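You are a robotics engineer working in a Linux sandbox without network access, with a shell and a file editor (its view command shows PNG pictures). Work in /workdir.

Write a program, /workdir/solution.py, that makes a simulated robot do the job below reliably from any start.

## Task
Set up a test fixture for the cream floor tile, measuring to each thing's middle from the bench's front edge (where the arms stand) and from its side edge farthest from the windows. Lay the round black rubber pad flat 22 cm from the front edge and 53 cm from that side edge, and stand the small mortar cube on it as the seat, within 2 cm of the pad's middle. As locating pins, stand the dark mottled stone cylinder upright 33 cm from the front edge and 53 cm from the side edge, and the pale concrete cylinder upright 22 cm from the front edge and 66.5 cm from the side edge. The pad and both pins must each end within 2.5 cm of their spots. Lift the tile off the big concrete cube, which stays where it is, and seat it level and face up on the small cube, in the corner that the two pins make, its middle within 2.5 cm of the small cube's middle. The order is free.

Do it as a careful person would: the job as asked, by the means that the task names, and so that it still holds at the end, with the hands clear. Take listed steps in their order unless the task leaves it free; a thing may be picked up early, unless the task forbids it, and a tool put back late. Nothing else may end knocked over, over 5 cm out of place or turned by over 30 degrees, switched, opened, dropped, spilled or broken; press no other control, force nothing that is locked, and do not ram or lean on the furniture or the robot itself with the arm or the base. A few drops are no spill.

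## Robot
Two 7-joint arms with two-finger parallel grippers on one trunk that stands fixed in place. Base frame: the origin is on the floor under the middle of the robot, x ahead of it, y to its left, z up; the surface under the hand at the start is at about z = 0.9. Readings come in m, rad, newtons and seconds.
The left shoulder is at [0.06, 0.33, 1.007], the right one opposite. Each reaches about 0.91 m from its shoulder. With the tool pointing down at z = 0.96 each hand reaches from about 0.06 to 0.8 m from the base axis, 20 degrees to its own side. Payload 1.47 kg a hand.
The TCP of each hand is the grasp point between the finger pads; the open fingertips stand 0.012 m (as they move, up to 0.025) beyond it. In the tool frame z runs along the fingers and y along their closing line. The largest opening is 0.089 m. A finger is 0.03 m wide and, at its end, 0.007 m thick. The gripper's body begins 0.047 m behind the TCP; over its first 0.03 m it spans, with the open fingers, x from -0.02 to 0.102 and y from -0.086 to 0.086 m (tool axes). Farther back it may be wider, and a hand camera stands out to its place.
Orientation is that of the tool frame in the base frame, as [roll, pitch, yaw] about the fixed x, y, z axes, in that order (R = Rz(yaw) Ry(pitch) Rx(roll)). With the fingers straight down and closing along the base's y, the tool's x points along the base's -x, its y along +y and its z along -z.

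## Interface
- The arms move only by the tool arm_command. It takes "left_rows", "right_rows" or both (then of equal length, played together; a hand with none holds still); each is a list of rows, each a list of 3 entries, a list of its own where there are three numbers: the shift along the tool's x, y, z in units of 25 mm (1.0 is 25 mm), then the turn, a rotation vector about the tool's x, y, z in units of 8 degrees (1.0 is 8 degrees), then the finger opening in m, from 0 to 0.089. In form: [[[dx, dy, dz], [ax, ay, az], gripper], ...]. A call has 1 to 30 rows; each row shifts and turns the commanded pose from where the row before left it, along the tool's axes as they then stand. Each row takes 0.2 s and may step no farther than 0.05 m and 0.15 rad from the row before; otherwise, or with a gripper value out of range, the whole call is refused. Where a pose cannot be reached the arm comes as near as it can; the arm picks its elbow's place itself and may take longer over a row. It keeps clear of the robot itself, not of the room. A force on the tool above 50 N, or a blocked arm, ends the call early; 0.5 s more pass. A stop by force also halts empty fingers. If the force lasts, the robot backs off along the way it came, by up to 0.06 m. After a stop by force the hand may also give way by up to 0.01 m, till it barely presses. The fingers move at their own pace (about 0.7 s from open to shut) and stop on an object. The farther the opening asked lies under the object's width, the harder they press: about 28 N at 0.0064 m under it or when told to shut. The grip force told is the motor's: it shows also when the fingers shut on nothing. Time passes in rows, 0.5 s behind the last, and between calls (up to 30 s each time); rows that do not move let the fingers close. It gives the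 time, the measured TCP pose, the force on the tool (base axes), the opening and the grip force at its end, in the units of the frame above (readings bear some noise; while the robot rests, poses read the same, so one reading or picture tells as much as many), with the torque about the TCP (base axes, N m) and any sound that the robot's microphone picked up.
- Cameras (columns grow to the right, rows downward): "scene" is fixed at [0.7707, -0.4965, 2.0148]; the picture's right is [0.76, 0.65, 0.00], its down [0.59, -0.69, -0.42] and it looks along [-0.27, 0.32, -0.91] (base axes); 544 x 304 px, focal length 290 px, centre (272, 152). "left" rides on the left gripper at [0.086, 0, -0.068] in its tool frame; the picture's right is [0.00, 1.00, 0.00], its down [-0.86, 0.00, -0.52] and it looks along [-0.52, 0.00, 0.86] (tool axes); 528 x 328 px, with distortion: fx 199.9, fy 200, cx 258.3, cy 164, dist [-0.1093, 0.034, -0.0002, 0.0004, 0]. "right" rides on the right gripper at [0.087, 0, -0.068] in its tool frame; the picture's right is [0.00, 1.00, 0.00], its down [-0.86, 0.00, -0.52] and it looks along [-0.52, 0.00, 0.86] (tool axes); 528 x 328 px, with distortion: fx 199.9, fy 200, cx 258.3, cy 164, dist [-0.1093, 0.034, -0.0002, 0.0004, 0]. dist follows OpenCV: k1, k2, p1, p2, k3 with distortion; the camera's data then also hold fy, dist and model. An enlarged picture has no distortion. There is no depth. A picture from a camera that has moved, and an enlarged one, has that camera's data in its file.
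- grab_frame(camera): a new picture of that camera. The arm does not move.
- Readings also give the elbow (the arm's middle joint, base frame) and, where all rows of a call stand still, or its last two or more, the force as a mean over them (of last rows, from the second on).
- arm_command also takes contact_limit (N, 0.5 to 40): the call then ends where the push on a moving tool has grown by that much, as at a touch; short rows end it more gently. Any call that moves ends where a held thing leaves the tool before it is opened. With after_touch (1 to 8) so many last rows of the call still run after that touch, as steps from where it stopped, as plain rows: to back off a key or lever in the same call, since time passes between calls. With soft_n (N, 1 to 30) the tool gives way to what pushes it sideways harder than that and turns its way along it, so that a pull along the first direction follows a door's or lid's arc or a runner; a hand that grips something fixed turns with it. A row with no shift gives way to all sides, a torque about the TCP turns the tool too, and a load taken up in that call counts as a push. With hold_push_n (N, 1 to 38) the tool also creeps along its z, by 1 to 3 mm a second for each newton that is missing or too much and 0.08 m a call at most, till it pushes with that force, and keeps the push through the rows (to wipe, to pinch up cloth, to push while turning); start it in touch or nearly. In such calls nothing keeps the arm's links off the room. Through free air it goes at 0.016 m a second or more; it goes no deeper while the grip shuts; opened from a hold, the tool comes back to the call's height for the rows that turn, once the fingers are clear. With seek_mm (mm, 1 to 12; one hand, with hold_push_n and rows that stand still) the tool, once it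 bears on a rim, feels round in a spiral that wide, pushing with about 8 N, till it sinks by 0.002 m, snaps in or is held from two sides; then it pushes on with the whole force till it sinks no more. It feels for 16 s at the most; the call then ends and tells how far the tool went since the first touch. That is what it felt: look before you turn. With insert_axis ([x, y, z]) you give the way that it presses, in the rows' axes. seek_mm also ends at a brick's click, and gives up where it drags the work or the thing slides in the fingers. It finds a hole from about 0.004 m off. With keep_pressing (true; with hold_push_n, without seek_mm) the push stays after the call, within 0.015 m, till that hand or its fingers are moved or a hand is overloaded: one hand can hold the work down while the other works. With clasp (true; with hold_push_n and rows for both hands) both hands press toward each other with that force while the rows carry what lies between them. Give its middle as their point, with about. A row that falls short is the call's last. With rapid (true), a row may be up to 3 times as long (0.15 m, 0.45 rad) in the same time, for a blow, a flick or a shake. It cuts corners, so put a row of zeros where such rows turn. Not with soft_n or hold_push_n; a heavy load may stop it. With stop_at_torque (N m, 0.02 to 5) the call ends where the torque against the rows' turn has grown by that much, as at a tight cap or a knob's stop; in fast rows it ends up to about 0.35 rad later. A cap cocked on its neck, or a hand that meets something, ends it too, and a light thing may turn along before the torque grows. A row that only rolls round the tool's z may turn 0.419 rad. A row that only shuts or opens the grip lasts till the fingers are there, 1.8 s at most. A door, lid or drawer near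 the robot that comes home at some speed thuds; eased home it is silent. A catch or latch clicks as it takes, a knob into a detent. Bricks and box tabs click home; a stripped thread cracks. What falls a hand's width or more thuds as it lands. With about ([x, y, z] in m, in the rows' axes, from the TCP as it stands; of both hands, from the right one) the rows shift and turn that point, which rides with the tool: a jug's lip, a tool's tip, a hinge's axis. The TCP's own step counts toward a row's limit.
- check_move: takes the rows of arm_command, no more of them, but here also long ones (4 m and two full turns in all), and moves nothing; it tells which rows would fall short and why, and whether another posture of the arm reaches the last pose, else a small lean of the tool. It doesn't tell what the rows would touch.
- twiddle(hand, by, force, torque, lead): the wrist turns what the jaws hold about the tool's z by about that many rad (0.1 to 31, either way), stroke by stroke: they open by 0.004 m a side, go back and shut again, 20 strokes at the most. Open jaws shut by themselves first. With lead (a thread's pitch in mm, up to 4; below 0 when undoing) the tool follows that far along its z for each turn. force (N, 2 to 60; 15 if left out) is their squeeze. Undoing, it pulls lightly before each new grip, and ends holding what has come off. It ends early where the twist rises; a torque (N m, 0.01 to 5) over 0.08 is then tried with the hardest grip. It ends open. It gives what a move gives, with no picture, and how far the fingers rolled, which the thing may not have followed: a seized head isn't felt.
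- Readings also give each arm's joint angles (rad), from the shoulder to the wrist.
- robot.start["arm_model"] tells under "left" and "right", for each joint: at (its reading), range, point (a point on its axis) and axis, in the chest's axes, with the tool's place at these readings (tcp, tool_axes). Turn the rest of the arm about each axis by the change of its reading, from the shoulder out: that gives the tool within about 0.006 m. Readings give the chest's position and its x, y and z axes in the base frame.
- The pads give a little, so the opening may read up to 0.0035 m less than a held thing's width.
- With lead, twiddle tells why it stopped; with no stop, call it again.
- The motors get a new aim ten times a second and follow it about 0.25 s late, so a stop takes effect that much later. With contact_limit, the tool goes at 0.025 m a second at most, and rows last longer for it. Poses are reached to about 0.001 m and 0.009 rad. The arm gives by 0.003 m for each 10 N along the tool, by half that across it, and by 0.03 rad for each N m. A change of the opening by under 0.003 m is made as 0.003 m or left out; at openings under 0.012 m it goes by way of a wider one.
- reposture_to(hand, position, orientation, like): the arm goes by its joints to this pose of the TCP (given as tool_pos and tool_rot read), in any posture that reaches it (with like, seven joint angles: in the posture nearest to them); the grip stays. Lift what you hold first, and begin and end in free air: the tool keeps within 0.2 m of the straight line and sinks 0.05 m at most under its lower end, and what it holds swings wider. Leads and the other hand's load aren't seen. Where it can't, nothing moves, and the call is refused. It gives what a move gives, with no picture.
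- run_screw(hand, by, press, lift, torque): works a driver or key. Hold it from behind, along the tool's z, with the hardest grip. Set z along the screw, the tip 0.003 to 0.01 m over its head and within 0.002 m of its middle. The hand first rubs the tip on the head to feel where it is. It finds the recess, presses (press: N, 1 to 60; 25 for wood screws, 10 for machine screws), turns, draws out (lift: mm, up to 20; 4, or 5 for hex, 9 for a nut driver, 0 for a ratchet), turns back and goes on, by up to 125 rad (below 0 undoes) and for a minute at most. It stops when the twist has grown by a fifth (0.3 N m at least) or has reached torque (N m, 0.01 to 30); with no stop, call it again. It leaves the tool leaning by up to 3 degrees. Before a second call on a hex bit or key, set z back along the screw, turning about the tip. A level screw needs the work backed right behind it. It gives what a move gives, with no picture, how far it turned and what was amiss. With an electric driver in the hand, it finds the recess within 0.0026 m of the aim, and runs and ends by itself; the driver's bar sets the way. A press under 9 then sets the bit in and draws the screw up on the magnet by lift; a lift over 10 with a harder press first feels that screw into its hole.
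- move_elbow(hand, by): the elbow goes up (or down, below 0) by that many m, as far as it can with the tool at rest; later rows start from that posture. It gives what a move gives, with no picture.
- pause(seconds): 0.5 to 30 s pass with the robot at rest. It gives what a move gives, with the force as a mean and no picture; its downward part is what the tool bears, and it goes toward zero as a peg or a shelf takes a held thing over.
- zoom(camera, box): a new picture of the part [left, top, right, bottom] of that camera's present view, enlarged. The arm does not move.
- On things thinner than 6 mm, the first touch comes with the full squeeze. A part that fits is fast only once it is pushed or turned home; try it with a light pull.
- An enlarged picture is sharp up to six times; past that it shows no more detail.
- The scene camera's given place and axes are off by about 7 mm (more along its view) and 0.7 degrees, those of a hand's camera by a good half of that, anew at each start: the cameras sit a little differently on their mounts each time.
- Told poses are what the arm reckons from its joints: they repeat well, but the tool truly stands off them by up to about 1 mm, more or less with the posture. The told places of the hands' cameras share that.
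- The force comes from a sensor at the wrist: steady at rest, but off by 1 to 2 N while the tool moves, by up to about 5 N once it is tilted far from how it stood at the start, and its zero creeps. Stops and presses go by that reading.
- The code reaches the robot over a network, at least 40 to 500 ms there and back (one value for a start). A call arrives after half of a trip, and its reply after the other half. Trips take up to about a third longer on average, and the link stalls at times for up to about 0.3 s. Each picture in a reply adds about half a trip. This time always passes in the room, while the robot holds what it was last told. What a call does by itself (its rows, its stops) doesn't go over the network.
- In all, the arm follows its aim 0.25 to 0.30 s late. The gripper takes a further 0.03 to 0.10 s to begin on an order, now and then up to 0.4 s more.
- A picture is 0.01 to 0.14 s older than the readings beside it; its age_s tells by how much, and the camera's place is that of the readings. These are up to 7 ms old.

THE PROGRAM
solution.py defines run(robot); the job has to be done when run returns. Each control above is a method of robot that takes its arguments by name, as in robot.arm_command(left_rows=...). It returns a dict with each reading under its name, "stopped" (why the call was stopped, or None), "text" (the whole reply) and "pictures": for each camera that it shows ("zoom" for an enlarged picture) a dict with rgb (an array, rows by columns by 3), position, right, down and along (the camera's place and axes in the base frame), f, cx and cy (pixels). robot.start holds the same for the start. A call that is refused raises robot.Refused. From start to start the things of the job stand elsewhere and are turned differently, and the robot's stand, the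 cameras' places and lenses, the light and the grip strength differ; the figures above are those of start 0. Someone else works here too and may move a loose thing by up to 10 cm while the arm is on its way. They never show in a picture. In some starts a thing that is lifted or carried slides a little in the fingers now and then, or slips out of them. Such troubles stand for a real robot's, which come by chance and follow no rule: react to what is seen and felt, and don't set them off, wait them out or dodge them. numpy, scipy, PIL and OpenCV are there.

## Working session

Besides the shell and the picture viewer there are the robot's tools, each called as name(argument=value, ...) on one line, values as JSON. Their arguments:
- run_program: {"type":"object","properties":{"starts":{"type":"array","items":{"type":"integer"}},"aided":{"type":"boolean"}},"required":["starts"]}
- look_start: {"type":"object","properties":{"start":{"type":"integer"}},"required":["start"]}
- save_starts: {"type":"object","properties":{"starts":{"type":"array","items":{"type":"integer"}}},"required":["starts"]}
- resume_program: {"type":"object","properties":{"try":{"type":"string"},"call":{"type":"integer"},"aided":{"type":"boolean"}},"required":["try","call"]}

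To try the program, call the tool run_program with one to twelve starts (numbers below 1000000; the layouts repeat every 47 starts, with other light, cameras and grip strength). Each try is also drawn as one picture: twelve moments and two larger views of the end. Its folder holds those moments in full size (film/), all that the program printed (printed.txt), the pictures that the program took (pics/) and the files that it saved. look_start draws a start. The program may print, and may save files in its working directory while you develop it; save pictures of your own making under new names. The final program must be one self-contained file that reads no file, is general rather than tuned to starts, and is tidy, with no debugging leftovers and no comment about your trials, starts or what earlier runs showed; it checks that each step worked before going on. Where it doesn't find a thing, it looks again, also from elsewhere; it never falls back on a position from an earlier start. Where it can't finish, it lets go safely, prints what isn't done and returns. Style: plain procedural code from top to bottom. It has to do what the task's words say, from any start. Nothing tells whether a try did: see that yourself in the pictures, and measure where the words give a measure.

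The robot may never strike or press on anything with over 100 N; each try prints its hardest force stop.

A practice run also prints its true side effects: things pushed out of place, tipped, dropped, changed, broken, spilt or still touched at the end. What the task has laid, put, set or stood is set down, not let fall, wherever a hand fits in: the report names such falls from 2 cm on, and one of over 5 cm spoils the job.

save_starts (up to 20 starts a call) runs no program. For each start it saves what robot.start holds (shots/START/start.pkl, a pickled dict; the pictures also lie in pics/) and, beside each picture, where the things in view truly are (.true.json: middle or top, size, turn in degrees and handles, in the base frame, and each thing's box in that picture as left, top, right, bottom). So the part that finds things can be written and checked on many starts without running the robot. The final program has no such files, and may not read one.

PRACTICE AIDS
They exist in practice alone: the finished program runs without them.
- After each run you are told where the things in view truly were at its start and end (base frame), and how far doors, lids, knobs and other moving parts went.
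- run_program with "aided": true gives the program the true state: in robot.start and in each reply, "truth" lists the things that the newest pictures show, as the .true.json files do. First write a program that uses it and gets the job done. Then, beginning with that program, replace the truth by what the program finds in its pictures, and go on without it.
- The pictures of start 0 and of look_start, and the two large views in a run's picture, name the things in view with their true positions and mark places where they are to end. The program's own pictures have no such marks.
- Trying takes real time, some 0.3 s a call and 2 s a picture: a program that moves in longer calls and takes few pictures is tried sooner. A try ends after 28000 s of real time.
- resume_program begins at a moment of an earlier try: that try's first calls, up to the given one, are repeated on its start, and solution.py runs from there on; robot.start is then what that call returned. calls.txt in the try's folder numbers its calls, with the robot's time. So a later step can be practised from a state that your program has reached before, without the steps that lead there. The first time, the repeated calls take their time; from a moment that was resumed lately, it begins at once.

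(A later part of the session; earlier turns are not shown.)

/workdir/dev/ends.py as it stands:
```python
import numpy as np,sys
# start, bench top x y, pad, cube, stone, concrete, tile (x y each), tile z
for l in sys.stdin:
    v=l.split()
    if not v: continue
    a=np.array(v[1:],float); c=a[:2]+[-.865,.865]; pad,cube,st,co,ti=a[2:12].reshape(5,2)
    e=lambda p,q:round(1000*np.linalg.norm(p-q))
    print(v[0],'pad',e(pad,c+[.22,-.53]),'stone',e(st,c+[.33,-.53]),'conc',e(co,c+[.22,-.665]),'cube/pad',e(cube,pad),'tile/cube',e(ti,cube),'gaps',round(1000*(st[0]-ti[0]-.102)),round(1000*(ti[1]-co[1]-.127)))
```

View /workdir/runs/033_start40/film.png

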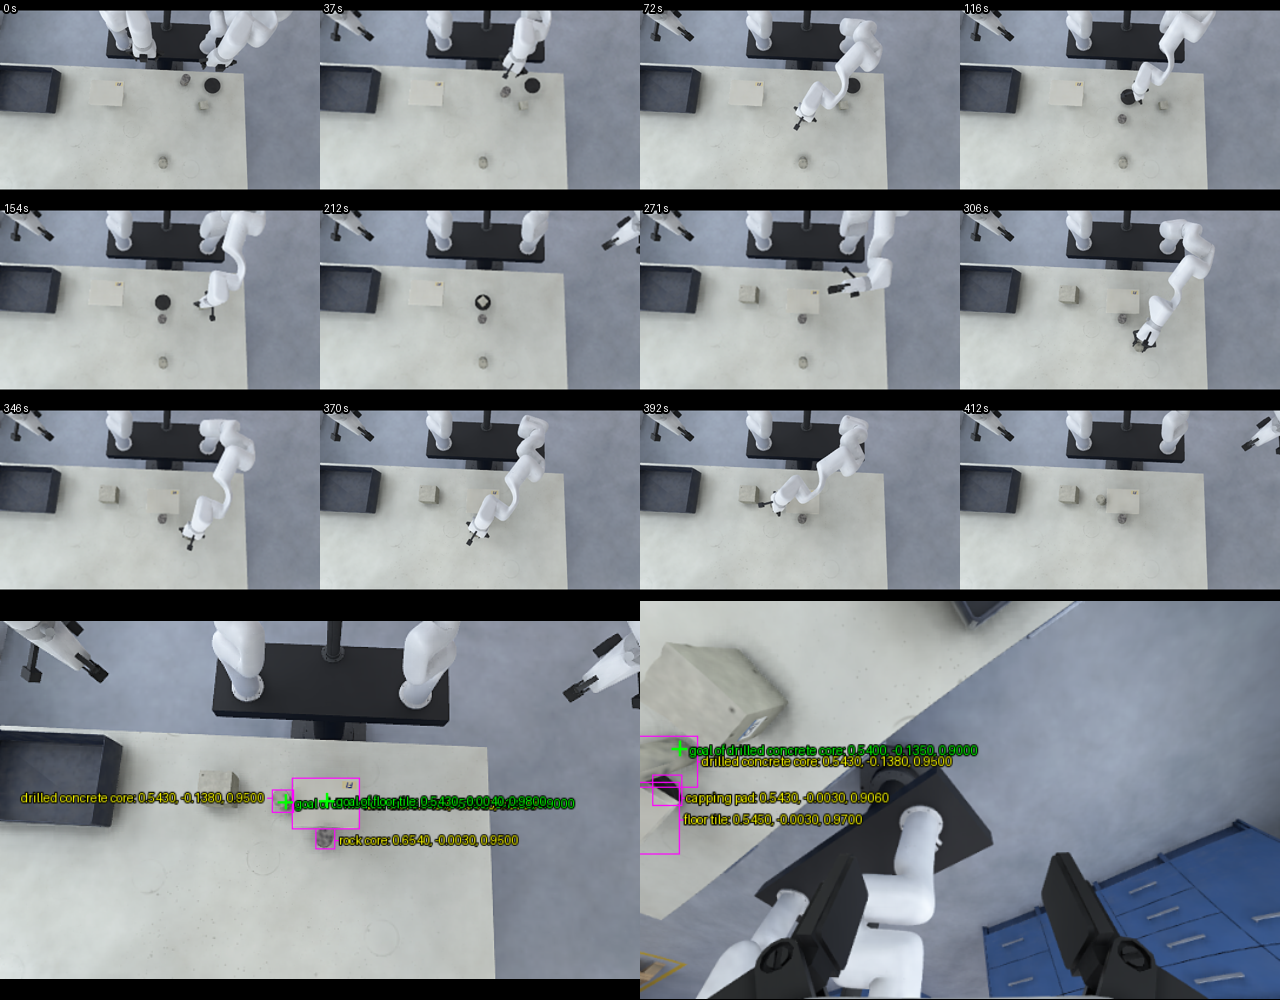

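View /workdir/runs/033_start45/film.png

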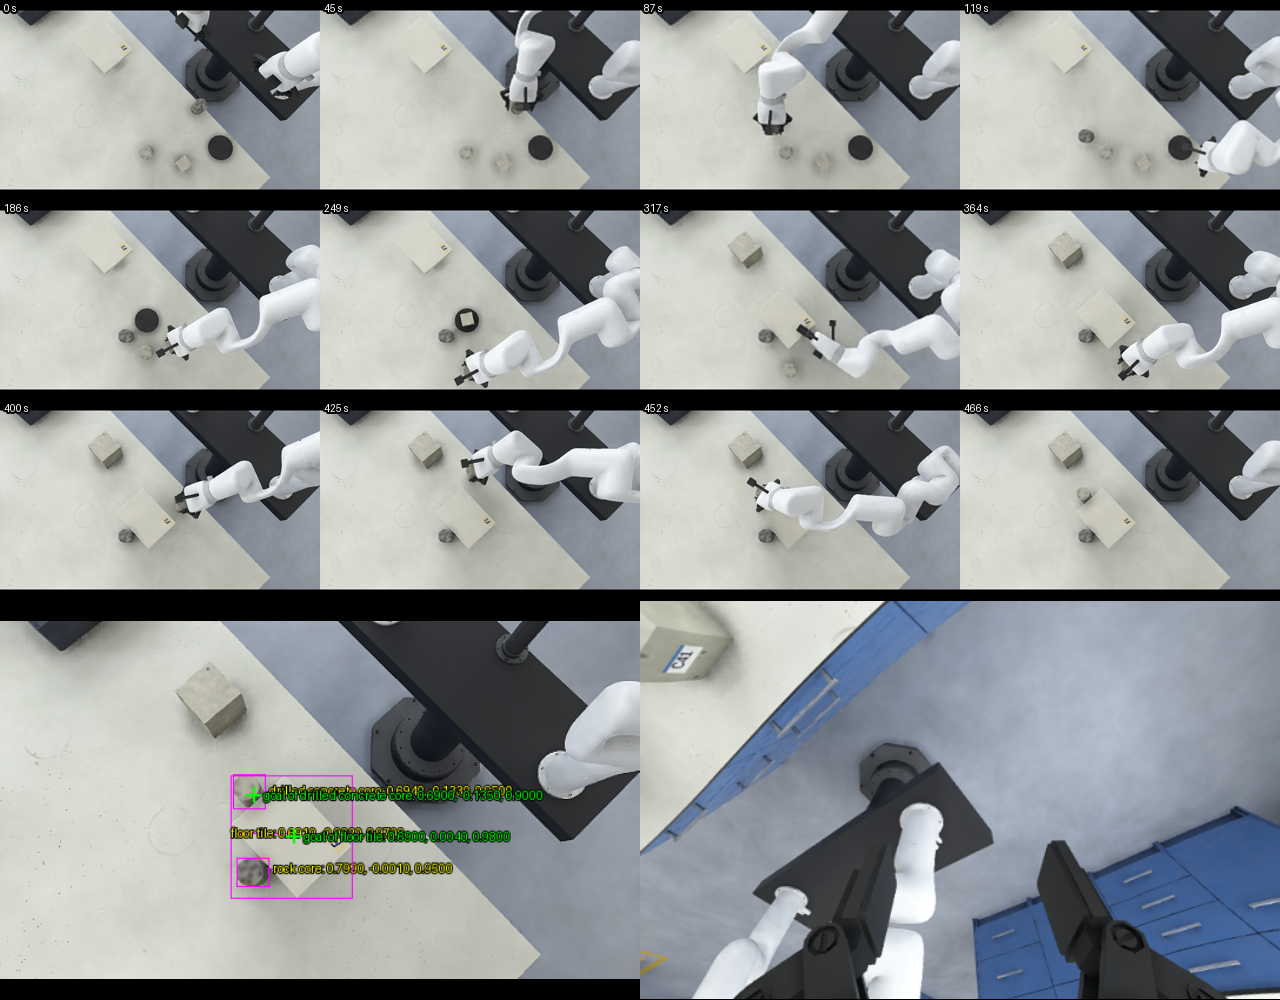

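run_program(starts=[46], aided=false)

```text
start 46: the program ran to its end; ended at 415 s after 237 calls; force stops 0; side effects: none; picture: runs/034_start46/film.png
truly, at the start (base frame, m): capping pad middle [0.544, 0.285, 0.906], turned 159.0 degrees; mortar cube middle [0.688, 0.23, 0.925], turned 10.0 degrees; rock core middle [0.521, -0.078, 0.95], turned 19.0 degrees; drilled concrete core middle [0.743, -0.188, 0.95], turned -65.0 degrees; floor tile middle [0.627, -0.34, 1.007], turned -90.0 degrees; concrete cube middle [0.627, -0.34, 0.95], turned -90.0 degrees
truly, at the end (base frame, m): capping pad middle [0.69, 0.003, 0.906], turned 157.0 degrees; far bench top top [1.335, -0.335, 0.9], turned -90.0 degrees; mortar cube middle [0.691, 0.005, 0.938], turned -30.0 degrees; rock core middle [0.801, 0.003, 0.95], turned 48.0 degrees; drilled concrete core middle [0.69, -0.135, 0.95], turned 11.0 degrees; floor tile middle [0.694, 0.001, 0.97], turned -90.0 degrees
truly, parts that move: far bench front first drawer slides from 0 (shut) to 380 (open) mm: 0 at the start, 0 to 0 on the way, 0 at the end; far bench front second drawer slides from 0 (shut) to 380 (open) mm: 0 at the start, 0 to 0 on the way, 0 at the end
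The stone pin has slipped.
The fixture is set up.
```

```bash
cd /workdir; python3 - <<'E'
import glob
from PIL import Image, ImageDraw
rs=sorted(glob.glob('runs/033_*'))+sorted(glob.glob('runs/034_*'))
W,H=408,228
im=Image.new('RGB',(4*W,4*H))
for i,r in enumerate(rs):
    f=sorted(glob.glob(r+'/film/*.png'))[-1]
    t=Image.open(f).convert('RGB').resize((W,H),Image.LANCZOS); ImageDraw.Draw(t).text((4,4),r[9:],fill=(255,0,0))
    im.paste(t,(i%4*W,i//4*H))
f=Image.open('runs/033_start45/film/05_249s.png').convert('RGB'); w,h=f.size
cx,cy=147/320*w,110/179*h
t=f.crop((int(cx-68),int(cy-38),int(cx+68),int(cy+38))).resize((W,H),Image.LANCZOS); ImageDraw.Draw(t).text((4,4),'start45 at 249 s',fill=(255,0,0)); im.paste(t,(W,3*H))
im.save('/tmp/ends.png')
E
cmp solution.py runs/033_start34/solution.py && echo same
```

```text
same
```

View /tmp/ends.png

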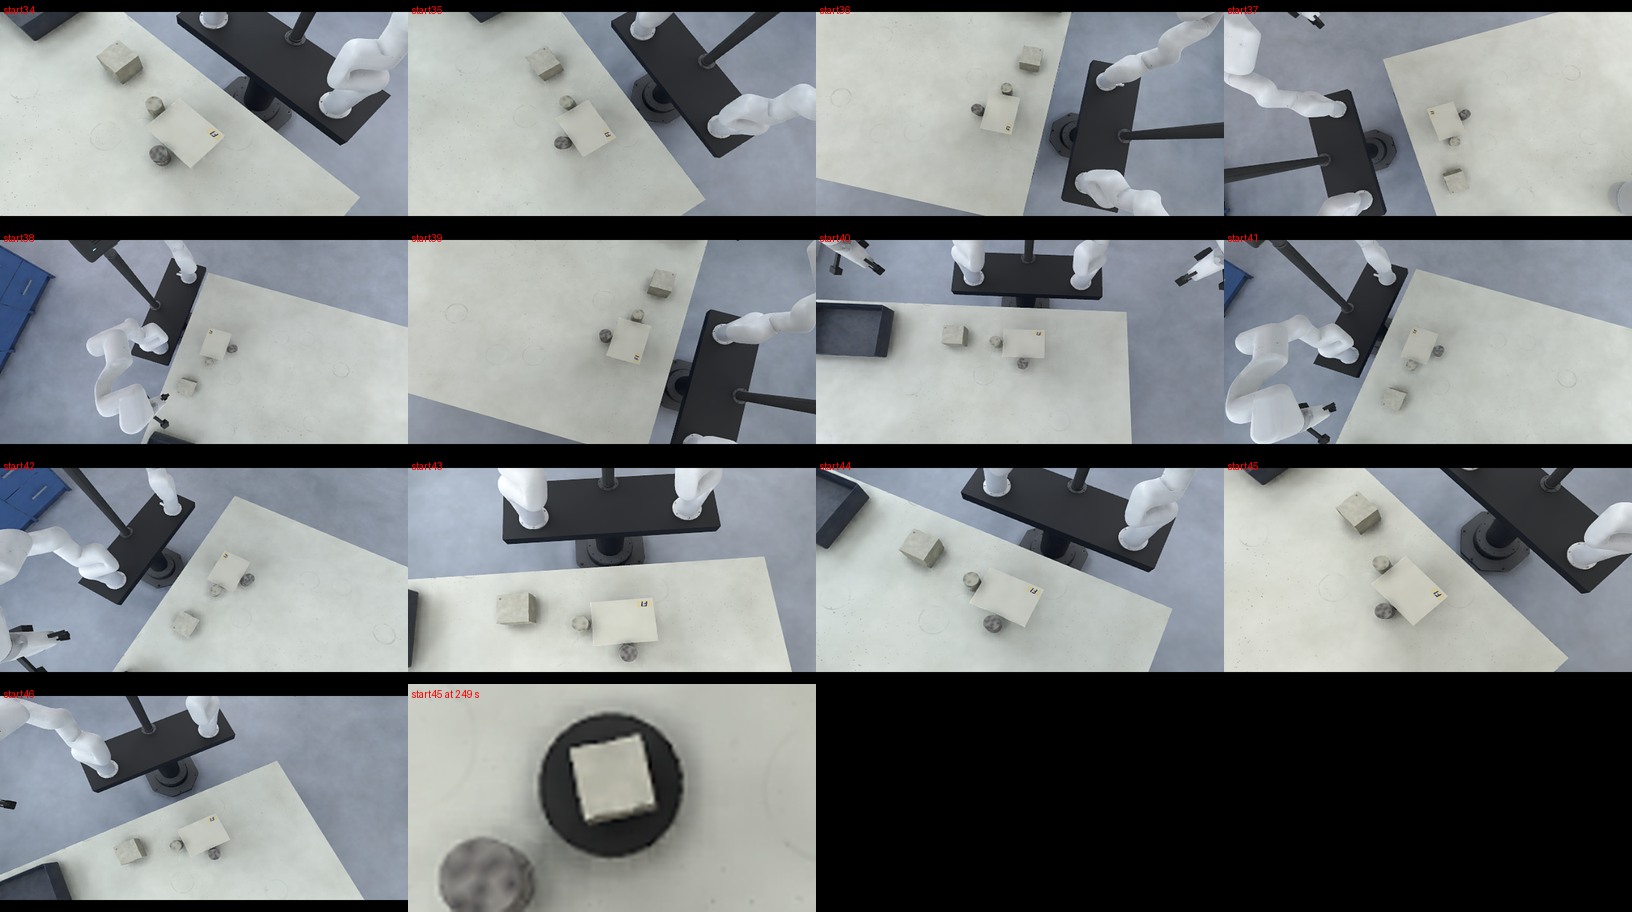

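```bash
cd /workdir; python3 dev/ends.py <<'E'
40 1.185 -0.335 .543 -.003 .543 -.004 .654 -.003 .543 -.138 .545 -.003
46 1.335 -0.335 .69 .003 .691 .005 .801 .003 .69 -.135 .694 .001
E
sed -n 20,34p runs/033_start40/calls.txt | cut -c1-220; echo; cat runs/03[234]_*/calls.txt | grep -io "stopp.*" | sed 's/[0-9.]\+/N/g' | cut -c1-120 | sort | uniq -c; grep -c slipped runs/03[234]_*/printed.txt | grep -v ":0"; grep -h Trouble runs/03[234]_*/printed.txt
```

```text
40 pad 4 stone 5 conc 4 cube/pad 1 tile/cube 2 gaps 7 8
46 pad 3 stone 3 conc 0 cube/pad 2 tile/cube 5 gaps 5 9
20 32.4 s grab_frame
21 35.8 s arm_command
22 35.9 s grab_frame
23 37.4 s arm_command
24 37.4 s grab_frame
25 39.5 s arm_command
26 39.5 s grab_frame
27 43.0 s arm_command
28 43.1 s grab_frame
29 46.5 s arm_command
30 46.6 s grab_frame
31 48.1 s pause
32 49.7 s arm_command
33 50.9 s arm_command
34 51.9 s pause

runs/032_start706/printed.txt:2
runs/032_start712/printed.txt:1
runs/032_start718/printed.txt:1
runs/032_start729/printed.txt:1
runs/032_start732/printed.txt:1
runs/033_start44/printed.txt:2
runs/034_start46/printed.txt:1
```

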